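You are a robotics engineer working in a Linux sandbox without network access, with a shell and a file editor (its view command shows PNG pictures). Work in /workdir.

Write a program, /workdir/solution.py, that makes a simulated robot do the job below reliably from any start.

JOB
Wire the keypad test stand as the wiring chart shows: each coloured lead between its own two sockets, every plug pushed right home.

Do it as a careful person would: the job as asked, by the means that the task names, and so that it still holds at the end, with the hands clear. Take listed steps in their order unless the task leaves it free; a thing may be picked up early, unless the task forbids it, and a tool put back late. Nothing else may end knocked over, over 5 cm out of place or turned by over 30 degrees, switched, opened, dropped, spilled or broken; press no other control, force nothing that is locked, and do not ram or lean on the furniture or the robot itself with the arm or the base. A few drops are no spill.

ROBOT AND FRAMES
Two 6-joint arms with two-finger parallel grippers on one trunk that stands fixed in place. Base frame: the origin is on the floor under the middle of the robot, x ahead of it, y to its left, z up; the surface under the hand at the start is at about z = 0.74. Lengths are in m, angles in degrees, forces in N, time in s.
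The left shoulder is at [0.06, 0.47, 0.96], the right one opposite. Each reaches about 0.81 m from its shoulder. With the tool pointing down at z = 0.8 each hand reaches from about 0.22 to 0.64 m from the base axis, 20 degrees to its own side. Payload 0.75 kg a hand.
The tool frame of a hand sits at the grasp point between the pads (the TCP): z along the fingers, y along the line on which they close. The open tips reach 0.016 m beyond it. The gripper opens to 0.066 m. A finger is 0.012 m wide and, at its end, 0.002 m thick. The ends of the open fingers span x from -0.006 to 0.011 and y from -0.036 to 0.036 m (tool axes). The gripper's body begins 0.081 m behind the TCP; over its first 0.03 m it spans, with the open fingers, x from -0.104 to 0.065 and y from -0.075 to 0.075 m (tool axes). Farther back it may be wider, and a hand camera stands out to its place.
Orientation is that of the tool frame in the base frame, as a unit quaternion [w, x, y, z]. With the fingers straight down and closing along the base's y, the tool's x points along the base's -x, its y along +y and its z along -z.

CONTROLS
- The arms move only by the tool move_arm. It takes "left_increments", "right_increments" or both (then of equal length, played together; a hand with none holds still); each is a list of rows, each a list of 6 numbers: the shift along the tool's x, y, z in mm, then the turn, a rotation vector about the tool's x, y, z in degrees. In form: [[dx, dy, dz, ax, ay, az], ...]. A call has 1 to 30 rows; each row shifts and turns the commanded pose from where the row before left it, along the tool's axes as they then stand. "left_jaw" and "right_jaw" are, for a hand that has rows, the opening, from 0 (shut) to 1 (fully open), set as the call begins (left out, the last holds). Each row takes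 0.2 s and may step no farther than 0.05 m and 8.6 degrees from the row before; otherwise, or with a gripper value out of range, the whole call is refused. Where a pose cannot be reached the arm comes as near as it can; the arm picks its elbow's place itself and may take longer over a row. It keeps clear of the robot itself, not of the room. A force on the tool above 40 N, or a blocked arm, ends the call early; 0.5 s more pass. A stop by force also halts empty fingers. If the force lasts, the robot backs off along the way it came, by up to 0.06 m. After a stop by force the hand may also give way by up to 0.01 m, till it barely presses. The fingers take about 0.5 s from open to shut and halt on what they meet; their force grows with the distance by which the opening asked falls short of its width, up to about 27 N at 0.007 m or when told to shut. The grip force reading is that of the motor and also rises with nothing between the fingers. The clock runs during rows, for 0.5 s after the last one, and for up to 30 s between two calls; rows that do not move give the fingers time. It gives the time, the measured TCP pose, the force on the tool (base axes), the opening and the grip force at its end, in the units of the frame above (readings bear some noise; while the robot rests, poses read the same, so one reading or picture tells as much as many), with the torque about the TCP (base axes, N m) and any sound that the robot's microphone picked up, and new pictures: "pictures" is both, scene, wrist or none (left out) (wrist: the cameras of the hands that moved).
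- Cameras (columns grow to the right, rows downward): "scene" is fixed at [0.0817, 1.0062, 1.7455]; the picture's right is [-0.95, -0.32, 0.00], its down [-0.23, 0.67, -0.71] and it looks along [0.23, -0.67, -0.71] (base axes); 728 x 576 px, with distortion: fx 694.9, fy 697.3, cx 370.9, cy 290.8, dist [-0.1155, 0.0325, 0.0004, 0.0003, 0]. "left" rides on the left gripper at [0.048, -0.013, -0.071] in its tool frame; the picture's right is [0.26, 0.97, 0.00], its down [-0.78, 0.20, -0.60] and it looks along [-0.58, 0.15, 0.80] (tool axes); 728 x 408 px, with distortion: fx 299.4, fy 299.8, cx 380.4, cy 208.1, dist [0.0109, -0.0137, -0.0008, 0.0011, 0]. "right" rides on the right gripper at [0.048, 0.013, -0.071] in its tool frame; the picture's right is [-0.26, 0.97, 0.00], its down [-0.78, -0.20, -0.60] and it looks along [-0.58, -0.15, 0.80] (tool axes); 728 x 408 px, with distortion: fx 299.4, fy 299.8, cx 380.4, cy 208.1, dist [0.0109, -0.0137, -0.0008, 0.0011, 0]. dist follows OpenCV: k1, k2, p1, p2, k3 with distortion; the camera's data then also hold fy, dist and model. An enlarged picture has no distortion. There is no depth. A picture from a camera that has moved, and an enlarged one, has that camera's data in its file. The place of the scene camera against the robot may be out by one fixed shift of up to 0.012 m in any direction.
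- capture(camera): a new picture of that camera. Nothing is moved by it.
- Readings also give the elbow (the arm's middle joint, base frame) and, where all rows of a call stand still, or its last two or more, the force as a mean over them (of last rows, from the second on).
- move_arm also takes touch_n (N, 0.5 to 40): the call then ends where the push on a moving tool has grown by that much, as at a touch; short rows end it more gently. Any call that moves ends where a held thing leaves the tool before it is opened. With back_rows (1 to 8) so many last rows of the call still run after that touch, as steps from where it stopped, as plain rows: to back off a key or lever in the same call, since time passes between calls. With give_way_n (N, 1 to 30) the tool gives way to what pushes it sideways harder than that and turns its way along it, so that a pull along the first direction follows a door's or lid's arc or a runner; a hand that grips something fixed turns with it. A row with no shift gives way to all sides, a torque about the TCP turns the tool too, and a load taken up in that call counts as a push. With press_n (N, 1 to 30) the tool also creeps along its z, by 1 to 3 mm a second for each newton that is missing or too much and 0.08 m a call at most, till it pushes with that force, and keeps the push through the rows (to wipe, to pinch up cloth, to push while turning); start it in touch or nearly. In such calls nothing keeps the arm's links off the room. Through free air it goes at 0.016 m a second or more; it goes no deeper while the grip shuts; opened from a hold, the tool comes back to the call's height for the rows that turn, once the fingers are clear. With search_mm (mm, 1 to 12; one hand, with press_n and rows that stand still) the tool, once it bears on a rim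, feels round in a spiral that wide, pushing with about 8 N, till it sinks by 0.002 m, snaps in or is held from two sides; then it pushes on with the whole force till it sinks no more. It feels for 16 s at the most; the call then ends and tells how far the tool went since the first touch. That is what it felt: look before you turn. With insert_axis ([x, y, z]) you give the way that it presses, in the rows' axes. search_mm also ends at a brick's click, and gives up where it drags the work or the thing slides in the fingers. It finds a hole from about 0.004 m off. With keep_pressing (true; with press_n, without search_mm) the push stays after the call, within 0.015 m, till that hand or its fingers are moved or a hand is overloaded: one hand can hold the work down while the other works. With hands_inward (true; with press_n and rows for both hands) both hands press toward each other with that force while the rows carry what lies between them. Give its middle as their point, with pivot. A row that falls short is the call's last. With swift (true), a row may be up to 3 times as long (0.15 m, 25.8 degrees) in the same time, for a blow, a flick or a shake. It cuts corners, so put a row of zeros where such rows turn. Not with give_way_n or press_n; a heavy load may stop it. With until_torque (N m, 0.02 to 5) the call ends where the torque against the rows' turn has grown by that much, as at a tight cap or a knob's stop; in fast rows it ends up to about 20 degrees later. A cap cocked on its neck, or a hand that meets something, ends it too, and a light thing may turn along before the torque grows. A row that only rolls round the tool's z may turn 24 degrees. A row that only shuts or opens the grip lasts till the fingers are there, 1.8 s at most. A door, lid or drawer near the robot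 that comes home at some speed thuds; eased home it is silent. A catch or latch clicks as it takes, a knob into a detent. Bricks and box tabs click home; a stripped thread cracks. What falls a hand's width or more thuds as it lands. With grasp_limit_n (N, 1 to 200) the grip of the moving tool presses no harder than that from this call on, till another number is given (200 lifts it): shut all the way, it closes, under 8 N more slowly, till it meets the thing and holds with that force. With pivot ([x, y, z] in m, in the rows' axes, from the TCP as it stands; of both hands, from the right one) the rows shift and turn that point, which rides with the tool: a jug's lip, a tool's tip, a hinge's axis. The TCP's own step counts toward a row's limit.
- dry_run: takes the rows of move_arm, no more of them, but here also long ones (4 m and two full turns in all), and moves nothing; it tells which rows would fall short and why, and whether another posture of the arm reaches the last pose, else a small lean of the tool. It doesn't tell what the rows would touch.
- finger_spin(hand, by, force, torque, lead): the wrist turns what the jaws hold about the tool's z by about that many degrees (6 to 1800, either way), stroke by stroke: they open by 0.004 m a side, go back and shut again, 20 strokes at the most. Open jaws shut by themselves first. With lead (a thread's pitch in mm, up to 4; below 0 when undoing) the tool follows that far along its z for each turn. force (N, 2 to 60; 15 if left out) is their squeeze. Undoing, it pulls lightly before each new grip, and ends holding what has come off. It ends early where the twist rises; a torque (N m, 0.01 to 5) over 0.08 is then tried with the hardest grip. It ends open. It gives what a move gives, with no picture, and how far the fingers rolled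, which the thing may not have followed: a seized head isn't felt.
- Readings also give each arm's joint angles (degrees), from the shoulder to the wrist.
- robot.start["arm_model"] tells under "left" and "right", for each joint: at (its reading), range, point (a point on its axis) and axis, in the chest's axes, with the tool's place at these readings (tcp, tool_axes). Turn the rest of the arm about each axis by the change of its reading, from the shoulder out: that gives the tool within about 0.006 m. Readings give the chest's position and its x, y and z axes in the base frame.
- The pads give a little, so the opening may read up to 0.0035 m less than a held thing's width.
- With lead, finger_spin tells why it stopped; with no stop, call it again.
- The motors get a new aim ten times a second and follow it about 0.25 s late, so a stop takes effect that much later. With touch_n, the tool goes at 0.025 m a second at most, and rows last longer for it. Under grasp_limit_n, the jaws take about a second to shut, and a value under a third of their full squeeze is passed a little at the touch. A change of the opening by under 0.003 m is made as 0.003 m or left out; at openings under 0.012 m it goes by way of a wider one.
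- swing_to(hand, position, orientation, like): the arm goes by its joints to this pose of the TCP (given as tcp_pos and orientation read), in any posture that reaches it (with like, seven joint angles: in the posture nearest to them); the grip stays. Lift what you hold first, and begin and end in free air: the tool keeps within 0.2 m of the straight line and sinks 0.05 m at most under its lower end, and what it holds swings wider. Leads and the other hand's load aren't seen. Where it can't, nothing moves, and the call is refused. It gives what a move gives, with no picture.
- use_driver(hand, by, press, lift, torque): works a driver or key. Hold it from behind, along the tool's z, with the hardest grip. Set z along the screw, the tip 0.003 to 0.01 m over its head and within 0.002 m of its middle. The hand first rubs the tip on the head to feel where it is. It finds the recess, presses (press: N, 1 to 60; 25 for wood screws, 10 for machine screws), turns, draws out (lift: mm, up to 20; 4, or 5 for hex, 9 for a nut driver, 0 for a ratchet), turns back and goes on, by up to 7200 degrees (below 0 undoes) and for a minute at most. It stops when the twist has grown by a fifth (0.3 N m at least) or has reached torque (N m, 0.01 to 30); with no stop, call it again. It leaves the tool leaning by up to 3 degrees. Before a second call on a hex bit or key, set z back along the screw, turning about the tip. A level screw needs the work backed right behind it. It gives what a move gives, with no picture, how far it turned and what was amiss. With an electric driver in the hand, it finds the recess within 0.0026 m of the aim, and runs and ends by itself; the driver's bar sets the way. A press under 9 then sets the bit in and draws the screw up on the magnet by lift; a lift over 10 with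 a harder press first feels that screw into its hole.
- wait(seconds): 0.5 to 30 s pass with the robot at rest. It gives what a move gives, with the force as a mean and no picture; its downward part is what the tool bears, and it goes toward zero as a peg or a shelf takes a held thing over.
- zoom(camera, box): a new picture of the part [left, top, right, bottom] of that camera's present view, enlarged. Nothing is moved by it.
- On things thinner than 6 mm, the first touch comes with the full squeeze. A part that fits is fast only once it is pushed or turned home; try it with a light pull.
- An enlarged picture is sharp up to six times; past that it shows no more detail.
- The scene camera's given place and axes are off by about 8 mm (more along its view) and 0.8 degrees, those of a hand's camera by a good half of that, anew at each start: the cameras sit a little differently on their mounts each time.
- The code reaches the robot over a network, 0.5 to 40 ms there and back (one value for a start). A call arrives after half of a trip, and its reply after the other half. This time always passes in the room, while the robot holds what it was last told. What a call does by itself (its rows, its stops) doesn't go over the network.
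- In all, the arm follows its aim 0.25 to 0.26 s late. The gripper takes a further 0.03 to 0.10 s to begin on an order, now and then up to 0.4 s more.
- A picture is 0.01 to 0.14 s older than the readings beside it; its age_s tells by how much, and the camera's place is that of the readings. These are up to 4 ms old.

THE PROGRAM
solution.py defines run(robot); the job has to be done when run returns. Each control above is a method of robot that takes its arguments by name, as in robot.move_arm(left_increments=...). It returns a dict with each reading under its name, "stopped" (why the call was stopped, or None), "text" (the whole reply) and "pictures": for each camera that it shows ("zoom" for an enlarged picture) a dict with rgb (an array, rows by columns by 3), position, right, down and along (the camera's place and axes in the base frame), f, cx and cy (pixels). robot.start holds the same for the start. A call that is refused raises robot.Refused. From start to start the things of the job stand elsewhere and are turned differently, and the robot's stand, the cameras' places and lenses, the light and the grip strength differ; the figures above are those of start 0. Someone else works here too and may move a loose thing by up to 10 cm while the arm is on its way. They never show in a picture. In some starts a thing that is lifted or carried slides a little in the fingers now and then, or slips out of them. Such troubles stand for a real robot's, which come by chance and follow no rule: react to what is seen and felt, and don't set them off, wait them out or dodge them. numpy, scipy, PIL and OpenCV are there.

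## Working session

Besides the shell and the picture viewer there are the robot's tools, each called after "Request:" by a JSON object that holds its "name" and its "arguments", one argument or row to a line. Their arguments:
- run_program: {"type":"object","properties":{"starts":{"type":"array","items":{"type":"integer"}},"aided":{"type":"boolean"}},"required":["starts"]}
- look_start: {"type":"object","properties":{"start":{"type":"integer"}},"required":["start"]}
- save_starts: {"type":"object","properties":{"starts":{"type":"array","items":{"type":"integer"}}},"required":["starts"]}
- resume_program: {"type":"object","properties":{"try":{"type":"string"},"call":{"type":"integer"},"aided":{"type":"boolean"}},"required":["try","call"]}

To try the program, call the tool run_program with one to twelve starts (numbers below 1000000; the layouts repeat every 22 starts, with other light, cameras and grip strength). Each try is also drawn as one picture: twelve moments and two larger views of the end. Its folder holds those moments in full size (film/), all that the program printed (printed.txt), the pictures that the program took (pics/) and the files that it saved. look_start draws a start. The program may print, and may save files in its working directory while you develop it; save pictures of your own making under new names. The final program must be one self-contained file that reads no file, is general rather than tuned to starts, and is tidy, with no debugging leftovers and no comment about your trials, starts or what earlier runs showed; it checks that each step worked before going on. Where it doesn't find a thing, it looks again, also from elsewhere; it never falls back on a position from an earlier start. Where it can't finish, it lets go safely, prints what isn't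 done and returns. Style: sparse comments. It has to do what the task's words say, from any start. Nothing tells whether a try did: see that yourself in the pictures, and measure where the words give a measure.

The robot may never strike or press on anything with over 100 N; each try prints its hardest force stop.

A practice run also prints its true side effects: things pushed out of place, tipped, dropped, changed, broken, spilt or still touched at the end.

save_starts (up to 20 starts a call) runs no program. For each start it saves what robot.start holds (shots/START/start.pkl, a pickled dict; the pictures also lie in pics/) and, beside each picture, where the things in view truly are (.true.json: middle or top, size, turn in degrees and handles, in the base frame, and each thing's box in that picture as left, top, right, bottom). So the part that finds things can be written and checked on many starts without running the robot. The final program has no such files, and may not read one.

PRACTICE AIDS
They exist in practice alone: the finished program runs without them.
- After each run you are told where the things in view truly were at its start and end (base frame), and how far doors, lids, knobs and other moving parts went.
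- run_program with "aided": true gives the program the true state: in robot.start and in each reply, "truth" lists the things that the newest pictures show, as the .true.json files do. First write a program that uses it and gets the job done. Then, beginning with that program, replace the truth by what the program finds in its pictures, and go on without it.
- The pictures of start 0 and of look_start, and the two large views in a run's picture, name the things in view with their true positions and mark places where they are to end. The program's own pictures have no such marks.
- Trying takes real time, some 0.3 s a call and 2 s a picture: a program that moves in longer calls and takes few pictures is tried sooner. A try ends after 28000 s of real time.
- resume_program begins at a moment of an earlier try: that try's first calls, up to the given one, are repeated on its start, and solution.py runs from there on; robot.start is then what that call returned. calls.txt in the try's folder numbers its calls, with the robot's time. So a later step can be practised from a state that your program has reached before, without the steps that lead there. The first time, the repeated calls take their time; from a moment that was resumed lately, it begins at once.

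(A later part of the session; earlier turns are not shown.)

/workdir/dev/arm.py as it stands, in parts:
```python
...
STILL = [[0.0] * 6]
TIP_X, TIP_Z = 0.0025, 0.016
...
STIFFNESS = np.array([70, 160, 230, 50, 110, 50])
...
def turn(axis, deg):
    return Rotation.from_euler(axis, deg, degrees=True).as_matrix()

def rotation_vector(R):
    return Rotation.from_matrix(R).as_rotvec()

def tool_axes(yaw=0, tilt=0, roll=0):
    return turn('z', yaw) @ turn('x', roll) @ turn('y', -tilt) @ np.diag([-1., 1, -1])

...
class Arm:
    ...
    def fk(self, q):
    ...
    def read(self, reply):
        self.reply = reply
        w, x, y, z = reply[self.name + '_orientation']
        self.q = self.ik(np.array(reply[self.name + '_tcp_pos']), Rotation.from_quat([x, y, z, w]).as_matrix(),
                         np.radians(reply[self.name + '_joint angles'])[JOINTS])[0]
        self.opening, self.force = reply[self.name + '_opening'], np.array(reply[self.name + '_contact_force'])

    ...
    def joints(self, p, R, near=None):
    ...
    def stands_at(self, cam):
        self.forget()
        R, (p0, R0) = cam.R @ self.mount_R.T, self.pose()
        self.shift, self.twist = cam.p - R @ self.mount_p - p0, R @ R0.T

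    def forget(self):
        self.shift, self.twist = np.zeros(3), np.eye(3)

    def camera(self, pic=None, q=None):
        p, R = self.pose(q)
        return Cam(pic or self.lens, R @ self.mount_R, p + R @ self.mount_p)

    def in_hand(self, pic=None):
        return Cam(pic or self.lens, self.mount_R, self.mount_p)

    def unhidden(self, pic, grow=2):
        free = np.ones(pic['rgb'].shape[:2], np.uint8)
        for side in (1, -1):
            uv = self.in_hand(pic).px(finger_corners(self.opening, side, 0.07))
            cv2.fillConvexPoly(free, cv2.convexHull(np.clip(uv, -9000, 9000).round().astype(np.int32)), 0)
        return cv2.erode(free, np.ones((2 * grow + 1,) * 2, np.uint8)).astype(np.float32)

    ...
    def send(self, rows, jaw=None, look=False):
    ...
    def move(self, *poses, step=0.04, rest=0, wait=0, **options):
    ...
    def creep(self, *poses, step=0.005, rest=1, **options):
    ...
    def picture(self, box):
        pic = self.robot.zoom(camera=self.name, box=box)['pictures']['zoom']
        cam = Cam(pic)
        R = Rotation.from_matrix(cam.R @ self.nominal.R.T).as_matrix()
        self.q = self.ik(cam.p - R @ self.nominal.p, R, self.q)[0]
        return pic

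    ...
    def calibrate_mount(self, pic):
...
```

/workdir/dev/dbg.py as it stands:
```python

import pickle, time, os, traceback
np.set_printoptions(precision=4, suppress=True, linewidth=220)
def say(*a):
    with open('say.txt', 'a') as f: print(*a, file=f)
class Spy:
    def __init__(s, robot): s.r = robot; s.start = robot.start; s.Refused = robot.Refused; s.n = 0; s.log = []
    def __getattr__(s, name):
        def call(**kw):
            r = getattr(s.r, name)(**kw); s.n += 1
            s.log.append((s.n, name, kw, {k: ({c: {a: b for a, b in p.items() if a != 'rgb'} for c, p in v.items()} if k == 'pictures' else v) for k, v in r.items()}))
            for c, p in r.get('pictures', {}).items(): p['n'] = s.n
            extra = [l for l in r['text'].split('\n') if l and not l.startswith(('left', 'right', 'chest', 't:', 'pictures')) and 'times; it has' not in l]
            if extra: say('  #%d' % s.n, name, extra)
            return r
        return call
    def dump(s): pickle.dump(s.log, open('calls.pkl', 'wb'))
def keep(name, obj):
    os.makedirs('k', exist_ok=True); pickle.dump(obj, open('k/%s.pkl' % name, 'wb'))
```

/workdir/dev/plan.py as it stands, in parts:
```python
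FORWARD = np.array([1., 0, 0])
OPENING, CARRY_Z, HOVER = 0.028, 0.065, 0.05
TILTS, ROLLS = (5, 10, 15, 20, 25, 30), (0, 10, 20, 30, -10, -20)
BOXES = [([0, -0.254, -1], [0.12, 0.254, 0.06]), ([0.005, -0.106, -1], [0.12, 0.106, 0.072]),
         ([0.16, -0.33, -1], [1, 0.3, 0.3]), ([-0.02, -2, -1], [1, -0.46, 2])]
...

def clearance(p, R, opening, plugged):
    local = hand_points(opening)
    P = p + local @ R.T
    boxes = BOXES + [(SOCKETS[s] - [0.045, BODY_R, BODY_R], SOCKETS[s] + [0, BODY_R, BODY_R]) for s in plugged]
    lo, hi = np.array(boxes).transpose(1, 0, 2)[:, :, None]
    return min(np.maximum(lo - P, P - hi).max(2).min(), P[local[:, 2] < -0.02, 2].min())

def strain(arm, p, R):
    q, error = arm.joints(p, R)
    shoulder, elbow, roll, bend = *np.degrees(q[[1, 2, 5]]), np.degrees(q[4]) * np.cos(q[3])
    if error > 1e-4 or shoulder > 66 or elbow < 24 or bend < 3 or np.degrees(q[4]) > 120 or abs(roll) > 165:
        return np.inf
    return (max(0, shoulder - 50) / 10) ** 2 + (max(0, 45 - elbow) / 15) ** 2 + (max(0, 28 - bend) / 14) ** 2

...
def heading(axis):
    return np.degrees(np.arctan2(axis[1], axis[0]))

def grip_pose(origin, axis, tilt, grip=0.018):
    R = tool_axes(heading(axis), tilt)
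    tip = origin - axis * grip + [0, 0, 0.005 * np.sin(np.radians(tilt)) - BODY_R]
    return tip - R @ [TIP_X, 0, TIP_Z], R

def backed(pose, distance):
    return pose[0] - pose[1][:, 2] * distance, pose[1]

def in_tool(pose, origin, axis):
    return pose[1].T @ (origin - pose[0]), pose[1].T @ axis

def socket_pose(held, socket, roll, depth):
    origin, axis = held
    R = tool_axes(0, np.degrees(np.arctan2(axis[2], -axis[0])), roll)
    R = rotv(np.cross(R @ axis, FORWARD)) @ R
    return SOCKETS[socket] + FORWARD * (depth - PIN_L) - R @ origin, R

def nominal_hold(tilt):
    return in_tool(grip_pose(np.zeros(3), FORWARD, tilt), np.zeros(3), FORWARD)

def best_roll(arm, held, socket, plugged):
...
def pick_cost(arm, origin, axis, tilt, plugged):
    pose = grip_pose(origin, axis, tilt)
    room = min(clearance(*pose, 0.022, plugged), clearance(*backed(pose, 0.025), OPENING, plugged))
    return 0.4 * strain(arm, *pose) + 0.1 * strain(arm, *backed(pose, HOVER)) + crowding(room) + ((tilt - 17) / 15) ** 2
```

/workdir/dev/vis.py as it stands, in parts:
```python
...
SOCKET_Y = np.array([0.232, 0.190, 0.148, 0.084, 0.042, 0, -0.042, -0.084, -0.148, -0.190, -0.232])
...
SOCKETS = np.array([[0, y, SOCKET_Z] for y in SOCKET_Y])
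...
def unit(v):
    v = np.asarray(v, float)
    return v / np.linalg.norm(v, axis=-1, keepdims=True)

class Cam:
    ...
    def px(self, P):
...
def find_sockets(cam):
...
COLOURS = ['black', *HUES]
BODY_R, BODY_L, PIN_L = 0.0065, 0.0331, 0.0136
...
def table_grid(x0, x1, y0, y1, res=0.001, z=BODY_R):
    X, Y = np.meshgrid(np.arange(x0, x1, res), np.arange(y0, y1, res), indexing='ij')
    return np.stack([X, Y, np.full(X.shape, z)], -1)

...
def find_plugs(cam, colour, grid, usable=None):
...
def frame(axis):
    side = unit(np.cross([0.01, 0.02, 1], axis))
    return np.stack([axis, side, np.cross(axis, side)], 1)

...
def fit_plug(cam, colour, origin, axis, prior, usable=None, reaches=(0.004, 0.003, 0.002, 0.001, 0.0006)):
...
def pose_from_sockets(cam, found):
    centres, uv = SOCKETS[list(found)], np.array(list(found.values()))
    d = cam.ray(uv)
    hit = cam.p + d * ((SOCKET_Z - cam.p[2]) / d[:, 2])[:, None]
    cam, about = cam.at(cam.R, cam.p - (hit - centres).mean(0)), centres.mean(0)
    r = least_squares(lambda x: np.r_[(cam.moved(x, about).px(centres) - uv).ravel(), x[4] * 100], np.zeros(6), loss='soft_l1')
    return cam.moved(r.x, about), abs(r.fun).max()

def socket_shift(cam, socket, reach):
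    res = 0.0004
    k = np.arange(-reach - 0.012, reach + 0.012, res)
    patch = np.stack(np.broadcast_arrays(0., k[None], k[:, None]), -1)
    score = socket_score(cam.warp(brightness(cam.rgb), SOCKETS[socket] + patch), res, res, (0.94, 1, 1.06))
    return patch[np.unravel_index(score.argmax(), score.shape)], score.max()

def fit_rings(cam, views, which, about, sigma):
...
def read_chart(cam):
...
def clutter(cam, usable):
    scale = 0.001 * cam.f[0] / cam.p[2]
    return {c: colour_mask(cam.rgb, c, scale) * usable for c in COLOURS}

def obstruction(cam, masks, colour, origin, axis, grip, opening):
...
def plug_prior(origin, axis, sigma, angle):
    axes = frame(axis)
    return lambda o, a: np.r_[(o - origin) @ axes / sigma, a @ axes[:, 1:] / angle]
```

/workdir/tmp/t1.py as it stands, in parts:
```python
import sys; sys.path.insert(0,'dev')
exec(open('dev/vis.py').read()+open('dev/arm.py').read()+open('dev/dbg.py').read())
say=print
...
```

```bash
cd /workdir; cat > dev/main.py <<'E'

class Failed(Exception):
    pass

class Job:
    def __init__(self, robot):
        self.stand = np.array([0.5, 0.08, 0.74, 0])
        self.arms = [Arm(robot, name, self.stand) for name in ('left', 'right')]
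        self.views, self.wiring, self.plugged, self.reaches = [], {}, set(), {}
        self.lying = {colour: [] for colour in COLOURS}
        self.false, self.out = [], set(self.arms)

    def use(self, arm):
        for other in [a for a in self.arms if a in self.out and a is not arm]:
            other.forget()
            other.move((np.array([0.28, 0.38 * other.side, 1.0]) - self.stand[:3], tool_axes()), step=0.048)
        self.out = {arm}
        return arm

    # Finding the stand, the chart and the plugs

    def refit(self):
        def cost(x):
            self.stand[:] = x[:4]
            for arm, offset in zip(self.arms, x[4:].reshape(2, 6)):
                arm.offset = offset.copy()
            e = [[(x[2] - 0.74) / 0.003, x[3] / 3], (x[4:].reshape(2, 6) / np.radians([0.5, 0.5, 0.5, 2.5, 2.5, 2.5])).ravel()]
            for arm, q, seen, angle in self.views:
                cam = arm.camera(q=q)
                e += [(cam.p - seen.p) / 0.0015, rotation_vector(cam.R @ seen.R.T) / angle]
            return np.concatenate(e)
        for arm in self.arms:
            arm.forget()
        x = np.concatenate([self.stand] + [arm.offset for arm in self.arms])
        e = cost(least_squares(cost, x, loss='soft_l1', f_scale=2, x_scale='jac', max_nfev=6).x)
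        say('refit', self.stand, [np.degrees(a.offset).round(2).tolist() for a in self.arms], 'last', (e[-6:] * ([1.5] * 3 + [np.degrees(self.views[-1][3])] * 3)).round(1))

    def socket_view(self, arm, pose):
        arm.forget()
        pic = arm.move(pose, jaw=0, step=0.048, rest=2, look=True)
        found = find_sockets(arm.camera(pic))
        say('found', list(found))
        if len(found) < 7:
            return False
        cam, error = pose_from_sockets(arm.camera(pic), found)
        if error > 2:
            return False
        ids = sorted(found)
        zooms = [arm.zoom(SOCKETS[group], 22, cam) for group in (ids[:len(ids) // 2], ids[len(ids) // 2:])]
        cam, count = fit_rings(cam, [(z, arm.unhidden(z)) for z in zooms], ids, SOCKETS[ids].mean(0), np.array([0.01] * 3 + [0.1] * 3))
        if count < 150:
            return False
        self.views.append((arm, arm.q, cam, 0.007))
        self.refit()
        return True

    def calibrate(self, arm):
        s = self.use(arm).side
        for y, z, opening in ((0.13, 0.24, 0.04), (0.05, 0.3, 0.034), (0.2, 0.3, 0.046)):
            arm.move(([-0.1, s * y, z], tool_axes(-14 * s, 45)), jaw=opening, step=0.048)
            if arm.calibrate_mount(arm.picture([215, 80, 535, 260])):
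                break
        else:
            raise Failed('the %s camera could not be calibrated' % arm.name)
        good = 0
        for x, y, z, yaw, tilt in ((-0.15, 0.08, 0.2, 14, 30), (-0.13, 0.02, 0.15, 22, 36), (-0.2, 0.06, 0.22, 10, 38),
                                   (-0.09, 0.1, 0.22, 20, 24), (-0.14, 0.2, 0.24, 30, 30), (-0.14, -0.04, 0.24, 0, 32)):
            good += self.socket_view(arm, ([x, s * y, z], tool_axes(-s * yaw, tilt)))
            if good == 2:
                return
        if not good:
            raise Failed('the sockets were not found')

    def read_wiring(self, arm):
        for x, y, z, tilt in ((-0.13, 0.06, 0.4, 46), (-0.08, 0.0, 0.38, 44), (-0.1, 0.12, 0.36, 52)):
            self.use(arm).move(([x, arm.side * y, z], tool_axes(-10 * arm.side, tilt)), jaw=0, step=0.048)
            wiring = read_chart(arm.camera(arm.zoom([[0.25, 0.3, 0.21], [0.25, -0.32, 0.21]], 10)))
            say('wiring', wiring)
            if wiring:
                return wiring
        raise Failed('the wiring chart could not be read')

    def table_mask(self, arm, cam):
        usable = arm.unhidden(cam.pic)
        for lo, hi in BOXES[:2] + [plug_box(s) for s in self.plugged]:
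            corners = np.array([[x, y, max(z, 0)] for x in (lo[0], hi[0]) for y in (lo[1], hi[1]) for z in (lo[2], hi[2])])
            cv2.fillConvexPoly(usable, cv2.convexHull(np.clip(cam.px(corners), -9000, 9000).round().astype(np.int32)), 0)
        return usable

    def plugs_in(self, arm, pic, colour, centre, reach):
        cam = arm.camera(pic)
        grid = table_grid(max(centre[0] - reach, -0.32), min(centre[0] + reach, 0.2), max(centre[1] - reach, -0.49), centre[1] + reach)
        found = find_plugs(cam, colour, grid, self.table_mask(arm, cam))
        say('   plugs', colour, [(round(f[0], 2), f[1][:2].round(3).tolist(), round(heading(f[2]))) for f in found])
        return [(score, c + axis * BODY_L / 2, axis) for score, c, axis in found
                if score > 0.75 and all(np.linalg.norm(c - f) > 0.02 for k, f in self.false if k == colour)]

    def overview(self, centre, colours, arm=None):
        def options():
            for a in [arm] if arm else self.arms:
                for tilt in (-15, 0, 12):
                    R = tool_axes(0, tilt)
                    pose = np.r_[centre[:2], 0] - R @ [-0.105, 0, 0.18], R
                    yield min(strain(a, *pose), 50) + (tilt + 15) / 20 + 2 * (a not in self.out), a, pose
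        _, arm, pose = min(options(), key=lambda o: o[0])
        self.use(arm).forget()
        pic = arm.move(pose, jaw=0.066, step=0.048, rest=1, look=True)
        return {colour: self.plugs_in(arm, pic, colour, centre, 0.26) for colour in colours}

    def survey(self, arm, places):
        for y in places:
            for colour, found in self.overview(np.array([-0.08, y]), COLOURS, arm).items():
                self.lying[colour] = distinct(self.lying[colour] + found)[:2]

    def open_sockets(self, colour):
        return [s for s in sorted(self.wiring) if self.wiring[s] == colour and s not in self.plugged]

    def search(self, colour):
        wanted = len(self.open_sockets(colour))
        places = [np.mean([o for _, o, _ in self.lying[colour]], 0)[:2]] if self.lying[colour] else []
        last = places[0] if places else SOCKETS[self.open_sockets(colour)[0], :2]
        sweep = [np.array([x, y]) for x, ys in ((-0.1, (0.42, 0.25, 0.08, -0.09, -0.26)), (0.03, (0.36, -0.33))) for y in ys]
        found = []
        for k, place in enumerate(places + sorted(sweep, key=lambda p: np.linalg.norm(p - last))):
            found = distinct(self.overview(place, [colour])[colour] + found)[:wanted]
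            if sum(f[0] > 0.9 for f in found) == wanted or (found and k >= 1):
                break
        self.lying[colour] = found
        return found

    # Choosing

    def reach(self, arm, socket, tilt):
        near = frozenset(s for s in self.plugged if abs(s - socket) == 1)
        if (arm, socket, tilt, near) not in self.reaches:
            self.reaches[arm, socket, tilt, near] = best_roll(arm, nominal_hold(tilt), socket, near)
        return self.reaches[arm, socket, tilt, near][0]

    def ways(self, origin, axis, socket, arms=None):
        out = []
        for arm in arms or self.arms:
            for tilt in TILTS:
                cost = pick_cost(arm, origin, axis, tilt, self.plugged)
                if cost < np.inf:
                    out += [(cost + self.reach(arm, socket, tilt), arm, tilt, True), (cost + DETOUR, arm, tilt, False)]
        return sorted(out, key=lambda w: w[0])

    def choose(self, colour, plugs):
        sockets, options = self.open_sockets(colour), []
        if len(plugs) == 2:
            left = frame(unit(plugs[0][2] + plugs[1][2] + FORWARD * 0.1))[:, 1]
            plugs = sorted(plugs, key=lambda f: -f[1] @ left)
            pairs = [(plugs[k], sockets[k], 3 * ((SOCKET_Y[sockets[k]] - plugs[1 - k][1][1]) * (1 - 2 * k) < 0.01)) for k in (0, 1)]
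        else:
            pairs = [(plugs[0], s, 0) for s in sockets]
        for (score, origin, axis), socket, crossing in pairs:
            for cost, *way in self.ways(origin, axis, socket)[:1]:
                options.append((0.3 * cost + crossing + 5 * np.linalg.norm(origin - SOCKETS[socket]) + 5 * max(0, 1.1 - score), origin, axis, socket, *way))
        say('   options', [(round(o[0], 2), o[1][:2].round(3).tolist(), o[3], o[4].name, o[5], o[6]) for o in options])
        if not options:
            raise Failed('no %s plug can be reached' % colour)
        return min(options, key=lambda o: o[0])[1:]

    def next_colour(self, tries):
        def covers(colour):
            ys = SOCKET_Y[[s for s in self.wiring if self.wiring[s] == colour]]
            others = [o for c in COLOURS if c != colour and self.open_sockets(c) for _, o, _ in self.lying[c]]
            return sum(np.clip((0.045 - abs(o[1] - ys).min()) / 0.02, 0, 1) + 0.3 * (ys.min() < o[1] < ys.max()) for o in others)
        todo = [c for c in COLOURS if self.open_sockets(c) and tries[c] < 8]
        return min(todo, key=lambda c: (tries[c] // 3, len(self.open_sockets(c)), covers(c) + 0.8 * (self.arm_for(c) not in self.out)), default=None)

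    def arm_for(self, colour):
        return self.arms[int(SOCKET_Y[self.open_sockets(colour)].mean() + self.stand[1] < 0.03)]

    # Handling a plug

    def pick(self, arm, colour, origin, axis, tilt):
        self.use(arm)
        for first in (True, False, False):
            pose = grip_pose(origin, axis, tilt)
            pic = arm.move(*[backed(pose, d) for d in (0.1, HOVER)[not first:]], jaw=0.04, step=0.04, rest=1, look=True)
            found = self.plugs_in(arm, pic, colour, origin, 0.075)
            if not found:
                self.false.append((colour, origin - axis * BODY_L / 2))
                raise Failed('the %s plug is not where it was seen' % colour)
            _, seen, axis_seen = min(found, key=lambda f: np.linalg.norm(f[1] - origin))
            near = np.linalg.norm(seen - origin) < 0.016 and axis_seen @ axis > 0.96
            origin, axis = seen, axis_seen
            if pick_cost(arm, origin, axis, tilt, self.plugged) == np.inf:
                raise Failed('the %s plug has to be taken another way' % colour)
            if near:
                break
        zoom = arm.zoom([origin + axis * PIN_L, origin - axis * (BODY_L + 0.01)], 30)
        cam, usable = arm.camera(zoom), arm.unhidden(zoom)
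        fit = fit_plug(cam, colour, origin, axis, plug_prior(origin, axis, [0.004, 0.004, 0.003], [0.1, 0.05]), usable)
        if fit and fit['good'].sum() > 60:
            origin, axis = fit['origin'], fit['axis']
        masks = clutter(cam, usable)
        blocked, grip, opening = min((obstruction(cam, masks, colour, origin, axis, g, o) + abs(g - 0.018) * 12 + (OPENING - o) * 10, g, o)
                                     for g in (0.014, 0.016, 0.018, 0.021, 0.024) for o in (0.021, OPENING))
        say('   pick', origin.round(4), axis.round(3), fit and (fit['good'].sum(), len(fit['good'])), 'blocked %.2f' % blocked, grip, opening)
        pose = grip_pose(origin, axis, tilt, grip)
        arm.creep(backed(pose, 0.016), jaw=opening, step=0.012, rest=0)
        arm.creep(backed(pose, -0.001), step=0.006, rest=0)
        if (arm.pose()[0] - pose[0])[2] > 0.001:
            arm.creep(backed(pose, -0.002), rest=0)
        arm.send(STILL, jaw=0)
        held = in_tool(arm.pose(), origin, axis)
        say('   closed', arm.opening, arm.reply[arm.name + '_grasp_force'], (arm.pose()[0] - pose[0]) * 1000)
        if not 0.009 < arm.opening < 0.0142:
            raise Failed('the %s plug was missed' % colour)
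        return held[0] * [1, 0, 1], unit(held[1] * [1, 0, 1])

    def carry(self, arm, *poses):
        p, R = arm.pose()
        way = [(p + [-0.008, 0, 0.014], R), (p + [-0.016, 0, CARRY_Z - 0.01], R)]
        if p[0] > -0.06:
            way.append((np.r_[-0.085, way[-1][0][1:]], R))
        arm.move(*way, *poses, step=0.024)
        if arm.opening < 0.009:
            raise Failed('the plug slipped out')

    def let_go(self, arm):
        arm.send(arm.rows(arm.q + arm.slack, 0.012))
        p, R = backed(arm.pose(), 0.045)
        arm.move((p, R), (np.r_[p[:2], max(p[2], 0.11)], R), jaw=max(arm.opening, 0.024), wait=2, step=0.025)

    def set_down(self, arm, colour, held, socket, tilt):
        start = arm.pose()[0]
        anchors = [SOCKETS[s] - [0.045, 0, 0] for s in self.plugged if self.wiring[s] == colour]
        others = [o - a * k for c in COLOURS if c != colour and self.open_sockets(c) for _, o, a in self.lying[c] for k in (0, 0.04, 0.09)]
        others += [SOCKETS[s] - [k, 0, 0] for s in self.plugged for k in (0.05, 0.09, 0.13)]
        spots = [np.array([x, SOCKET_Y[socket] + y, BODY_R]) for x in (-0.09, -0.13, -0.17) for y in np.arange(-0.06, 0.07, 0.03)]
        spots = [s for s in spots if all(np.linalg.norm(s - a) < 0.24 for a in anchors)]

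        def cost(spot):
            crowd = sum(max(0, 0.045 - np.linalg.norm((spot - FORWARD * 0.018 - o)[:2])) for o in others) * 60
            direct = [w[0] for w in self.ways(spot, FORWARD, socket) if w[3]]
            return crowd + min(direct, default=np.inf) + pick_cost(arm, spot, FORWARD, tilt, self.plugged) + 3 * np.linalg.norm(spot - start)
        spot = min(spots, key=cost)
        p, R = grip_pose(spot, FORWARD, tilt)
        say('   set down', spot, cost(spot))
        self.carry(arm, (p + [0, 0, CARRY_Z - 0.01], R), (p + [0, 0, 0.016], R))
        arm.creep((p + [0, 0, 0.001], R), step=0.006, rest=0)
        self.lying[colour] = [(1, spot, FORWARD)]
        self.let_go(arm)

    def held_plug(self, arm, zoom, colour, held):
        cam, usable, best = arm.in_hand(zoom), arm.unhidden(zoom), None
        grip = held[0] + held[1] * (TIP_X - held[0][0]) / held[1][0]
        for slide, pitch, rise in ((0, 0, 0), (0.006, 0, 0), (-0.006, 0, 0), (0, 13, 0), (0, -13, 0), (0, 0, 0.006)):
            spin = turn('y', pitch)
            origin, axis = (grip + spin @ (held[0] + held[1] * slide - grip) - [0, 0, rise]) * [1, 0, 1], unit(spin @ held[1] * [1, 0, 1])
            fit = fit_plug(cam, colour, origin, axis, plug_prior(origin, axis, [0.004, 0.0007, 0.003], [0.025, 0.12]), usable)
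            if fit and (best is None or fit['good'].sum() > best['good'].sum()):
                best = fit
            if best and best['good'].sum() > max(60, 0.85 * len(best['good'])):
                break
        say('   held', held[0] * 1000, held[1], '->', best and (best['origin'] * 1000, best['axis'], best['good'].sum(), len(best['good'])))
        return (best['origin'], best['axis']) if best and best['good'].sum() > 25 else held

    def sight(self, arm, colour, socket, held, pic):
        p, R = arm.pose()
        points = [p + R @ (held[0] - held[1] * (BODY_L + 0.008)), SOCKETS[socket] + [0, 0, 0.008]]
        zoom = arm.zoom(points, 24)
        cam, views = arm.camera(zoom), [(zoom, arm.unhidden(zoom))]
        shift, score = socket_shift(cam, socket, 0.01 if pic else 0.003)
        say('   shift', shift * 1000, score)
        if score < (0.5 if pic else 0.3):
            return None
        cam, count = fit_rings(cam.at(cam.R, cam.p - shift), views, [socket], SOCKETS[socket], np.array([0.004 if pic else 0.001, 0.003, 0.003] + [0.008] * 3))
        if count < 35:
            return None
        if pic:
            which = [s for s in range(11) if abs(SOCKET_Y[s] - SOCKET_Y[socket]) < 0.16]
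            cam = fit_rings(cam, views + [(pic, arm.unhidden(pic))], which, SOCKETS[socket], np.array([0.002] * 3 + [0.008] * 3))[0]
            self.views.append((arm, arm.q, cam, 0.015))
        arm.stands_at(cam)
        return self.held_plug(arm, zoom, colour, held)

    def tip(self, arm, held, socket):
        p, R = arm.pose()
        tip = p + R @ (held[0] + held[1] * PIN_L) - SOCKETS[socket]
        say('      tip', (tip * 1000).round(1), np.degrees(R @ held[1])[1:].round(1), 'F', arm.force, arm.heard,
            [(t['centre'], t['yaw'], t['tilt']) for t in arm.reply.get('truth', []) if t['name'].endswith('plug') and t['centre'][2] > 0.765 and abs(t['centre'][1] - self.stand[1] - SOCKET_Y[socket]) < 0.025])
        return tip

    def push(self, arm, held, socket, roll, lag, depth, force, sway=0):
        pose = socket_pose(held, socket, roll, depth)
        q = arm.joints(*pose, arm.q)[0]
        _, R, J = arm.fk(q + arm.offset)
        frame_turn = turn('z', self.stand[3]) @ arm.twist.T
        centring = np.clip((pose[0] - arm.pose()[0]) * [0, 1500, 1500], -2.5, 2.5)
        rows = []
        for y, z in [(0, 0)] + [(-1, 0), (0, -1), (1, 0), (0, 1), (0, 0)] * bool(sway):
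            F = frame_turn @ (centring + [force, 3 * sway * y, 3.5 * sway * z])
            M = np.cross(R @ held[0], frame_turn @ FORWARD * force) - [0, 0, 0.35 * sway * y]
            rows += (arm.rows(q + lag + J.T @ np.r_[F, M] / STIFFNESS, 0.01) + STILL * bool(y or z))[:]
        arm.send(rows)
        say('   push', force, sway, len(rows), 't', arm.reply['t'])
        return self.tip(arm, held, socket)[0]

    def insert(self, arm, colour, socket, held):
        roll = best_roll(arm, held, socket, self.plugged)[1]
        at = lambda depth, shift=0: (socket_pose(held, socket, roll, depth)[0] + shift, socket_pose(held, socket, roll, depth)[1])
        self.carry(arm, at(-0.04, [0, 0, 0.035]), at(-0.032))
        for aside in (0, 0, 0.005, -0.005, 0):
            pic = arm.creep(at(-0.021, [0, aside, 0]), look=True)
            seen = self.sight(arm, colour, socket, held, pic)
            if seen:
                held = seen
                self.tip(arm, held, socket)
                arm.creep(at(-0.009))
                seen = self.sight(arm, colour, socket, held, None)
                held = seen or held
                self.tip(arm, held, socket)
                arm.creep(at(-0.002), step=0.004, rest=0)
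                lag = arm.aim - arm.q
                self.tip(arm, held, socket)
                arm.creep(at(-0.0005), at(0.0035), step=0.004, rest=0)
                depth = self.tip(arm, held, socket)[0]
                for force, sway, least in ((9, 0, 0.001), (14, 0, 0.003), (19, 0, 0.004), (20, 1, 0), (24, 1, 0), (27, 1.4, 0)):
                    if depth < least or depth > PIN_L + 0.005:
                        break
                    depth = self.push(arm, held, socket, roll, lag, depth + 0.002, force, sway)
                    if 'snap' in arm.heard:
                        self.plugged.add(socket)
                        self.let_go(arm)
                        self.refit()
                        return
            arm.send(arm.rows(arm.q + arm.slack, 0.012))
            arm.move(at(-0.032), step=0.008)
        raise Failed('the %s plug would not go into its socket' % colour)

    def wire(self, colour):
        plugs = self.search(colour)
        if not plugs:
            self.false = []
            raise Failed('no loose %s plug was found' % colour)
        origin, axis, socket, arm, tilt, direct = self.choose(colour, plugs)
        held = self.pick(arm, colour, origin, axis, tilt)
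        self.lying[colour] = [f for f in plugs if f[1] is not origin] or plugs
        if direct:
            self.insert(arm, colour, socket, held)
        else:
            self.set_down(arm, colour, held, socket, tilt)

    def work(self):
        left, right = self.arms
        self.calibrate(right)
        self.survey(right, (-0.1, -0.3))
        self.calibrate(left)
        self.wiring = self.read_wiring(left)
        self.survey(left, (0.38, 0.14))
        tries = dict.fromkeys(COLOURS, 0)
        while colour := self.next_colour(tries):
            say('=====', colour, self.open_sockets(colour), 'call', self.arms[0].robot.n)
            try:
                self.wire(colour)
            except (Failed, Interrupted) as trouble:
                say('TROUBLE', trouble)
                tries[colour] += 1
                for arm in self.out:
                    self.let_go(arm)
            self.arms[0].robot.dump()
            if sum(tries.values()) > 5: break
        self.use(None)
        say('DONE', sorted(self.plugged), tries)

def run(robot):
    robot = Spy(robot)
    try:
        Job(robot).work()
    except Exception:
        say(traceback.format_exc())
    robot.dump()
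E
python - <<'E'
s=open('dev/plan.py').read()
s=s.replace("[(SOCKETS[s] - [0.045, BODY_R, BODY_R], SOCKETS[s] + [0, BODY_R, BODY_R]) for s in plugged]","[plug_box(s) for s in plugged]")
s=s.replace("def clearance(","def plug_box(socket):\n    return SOCKETS[socket] - [0.045, BODY_R, BODY_R], SOCKETS[socket] + [0, BODY_R, BODY_R]\n\ndef clearance(")
s=s.replace("OPENING, CARRY_Z, HOVER = 0.028, 0.065, 0.05","OPENING, CARRY_Z, HOVER, DETOUR = 0.028, 0.065, 0.05, 4")
s+='''
def distinct(plugs):
    kept = []
    for plug in sorted(plugs, key=lambda f: -f[0]):
        if all(np.linalg.norm(plug[1] - plug[2] * BODY_L / 2 - k[1] + k[2] * BODY_L / 2) > 0.018 for k in kept):
            kept.append(plug)
    return kept
'''
open('dev/plan.py','w').write(s)
s=open('dev/dbg.py').read()
s=s.replace("s.n = 0; s.log = []","s.n = 0; s.log = []; pickle.dump(robot.start, open('start.pkl', 'wb'))")
open('dev/dbg.py','w').write(s)
E
cat > dev/mk.sh <<'E'
#!/bin/bash
cd /workdir; cat dev/vis.py dev/arm.py dev/plan.py dev/dbg.py dev/main.py "$@" > solution.py; python -m py_compile solution.py && wc -l solution.py; python -m pyflakes solution.py 2>/dev/null
E
dev/mk.sh
```

```text
1059 solution.py
```

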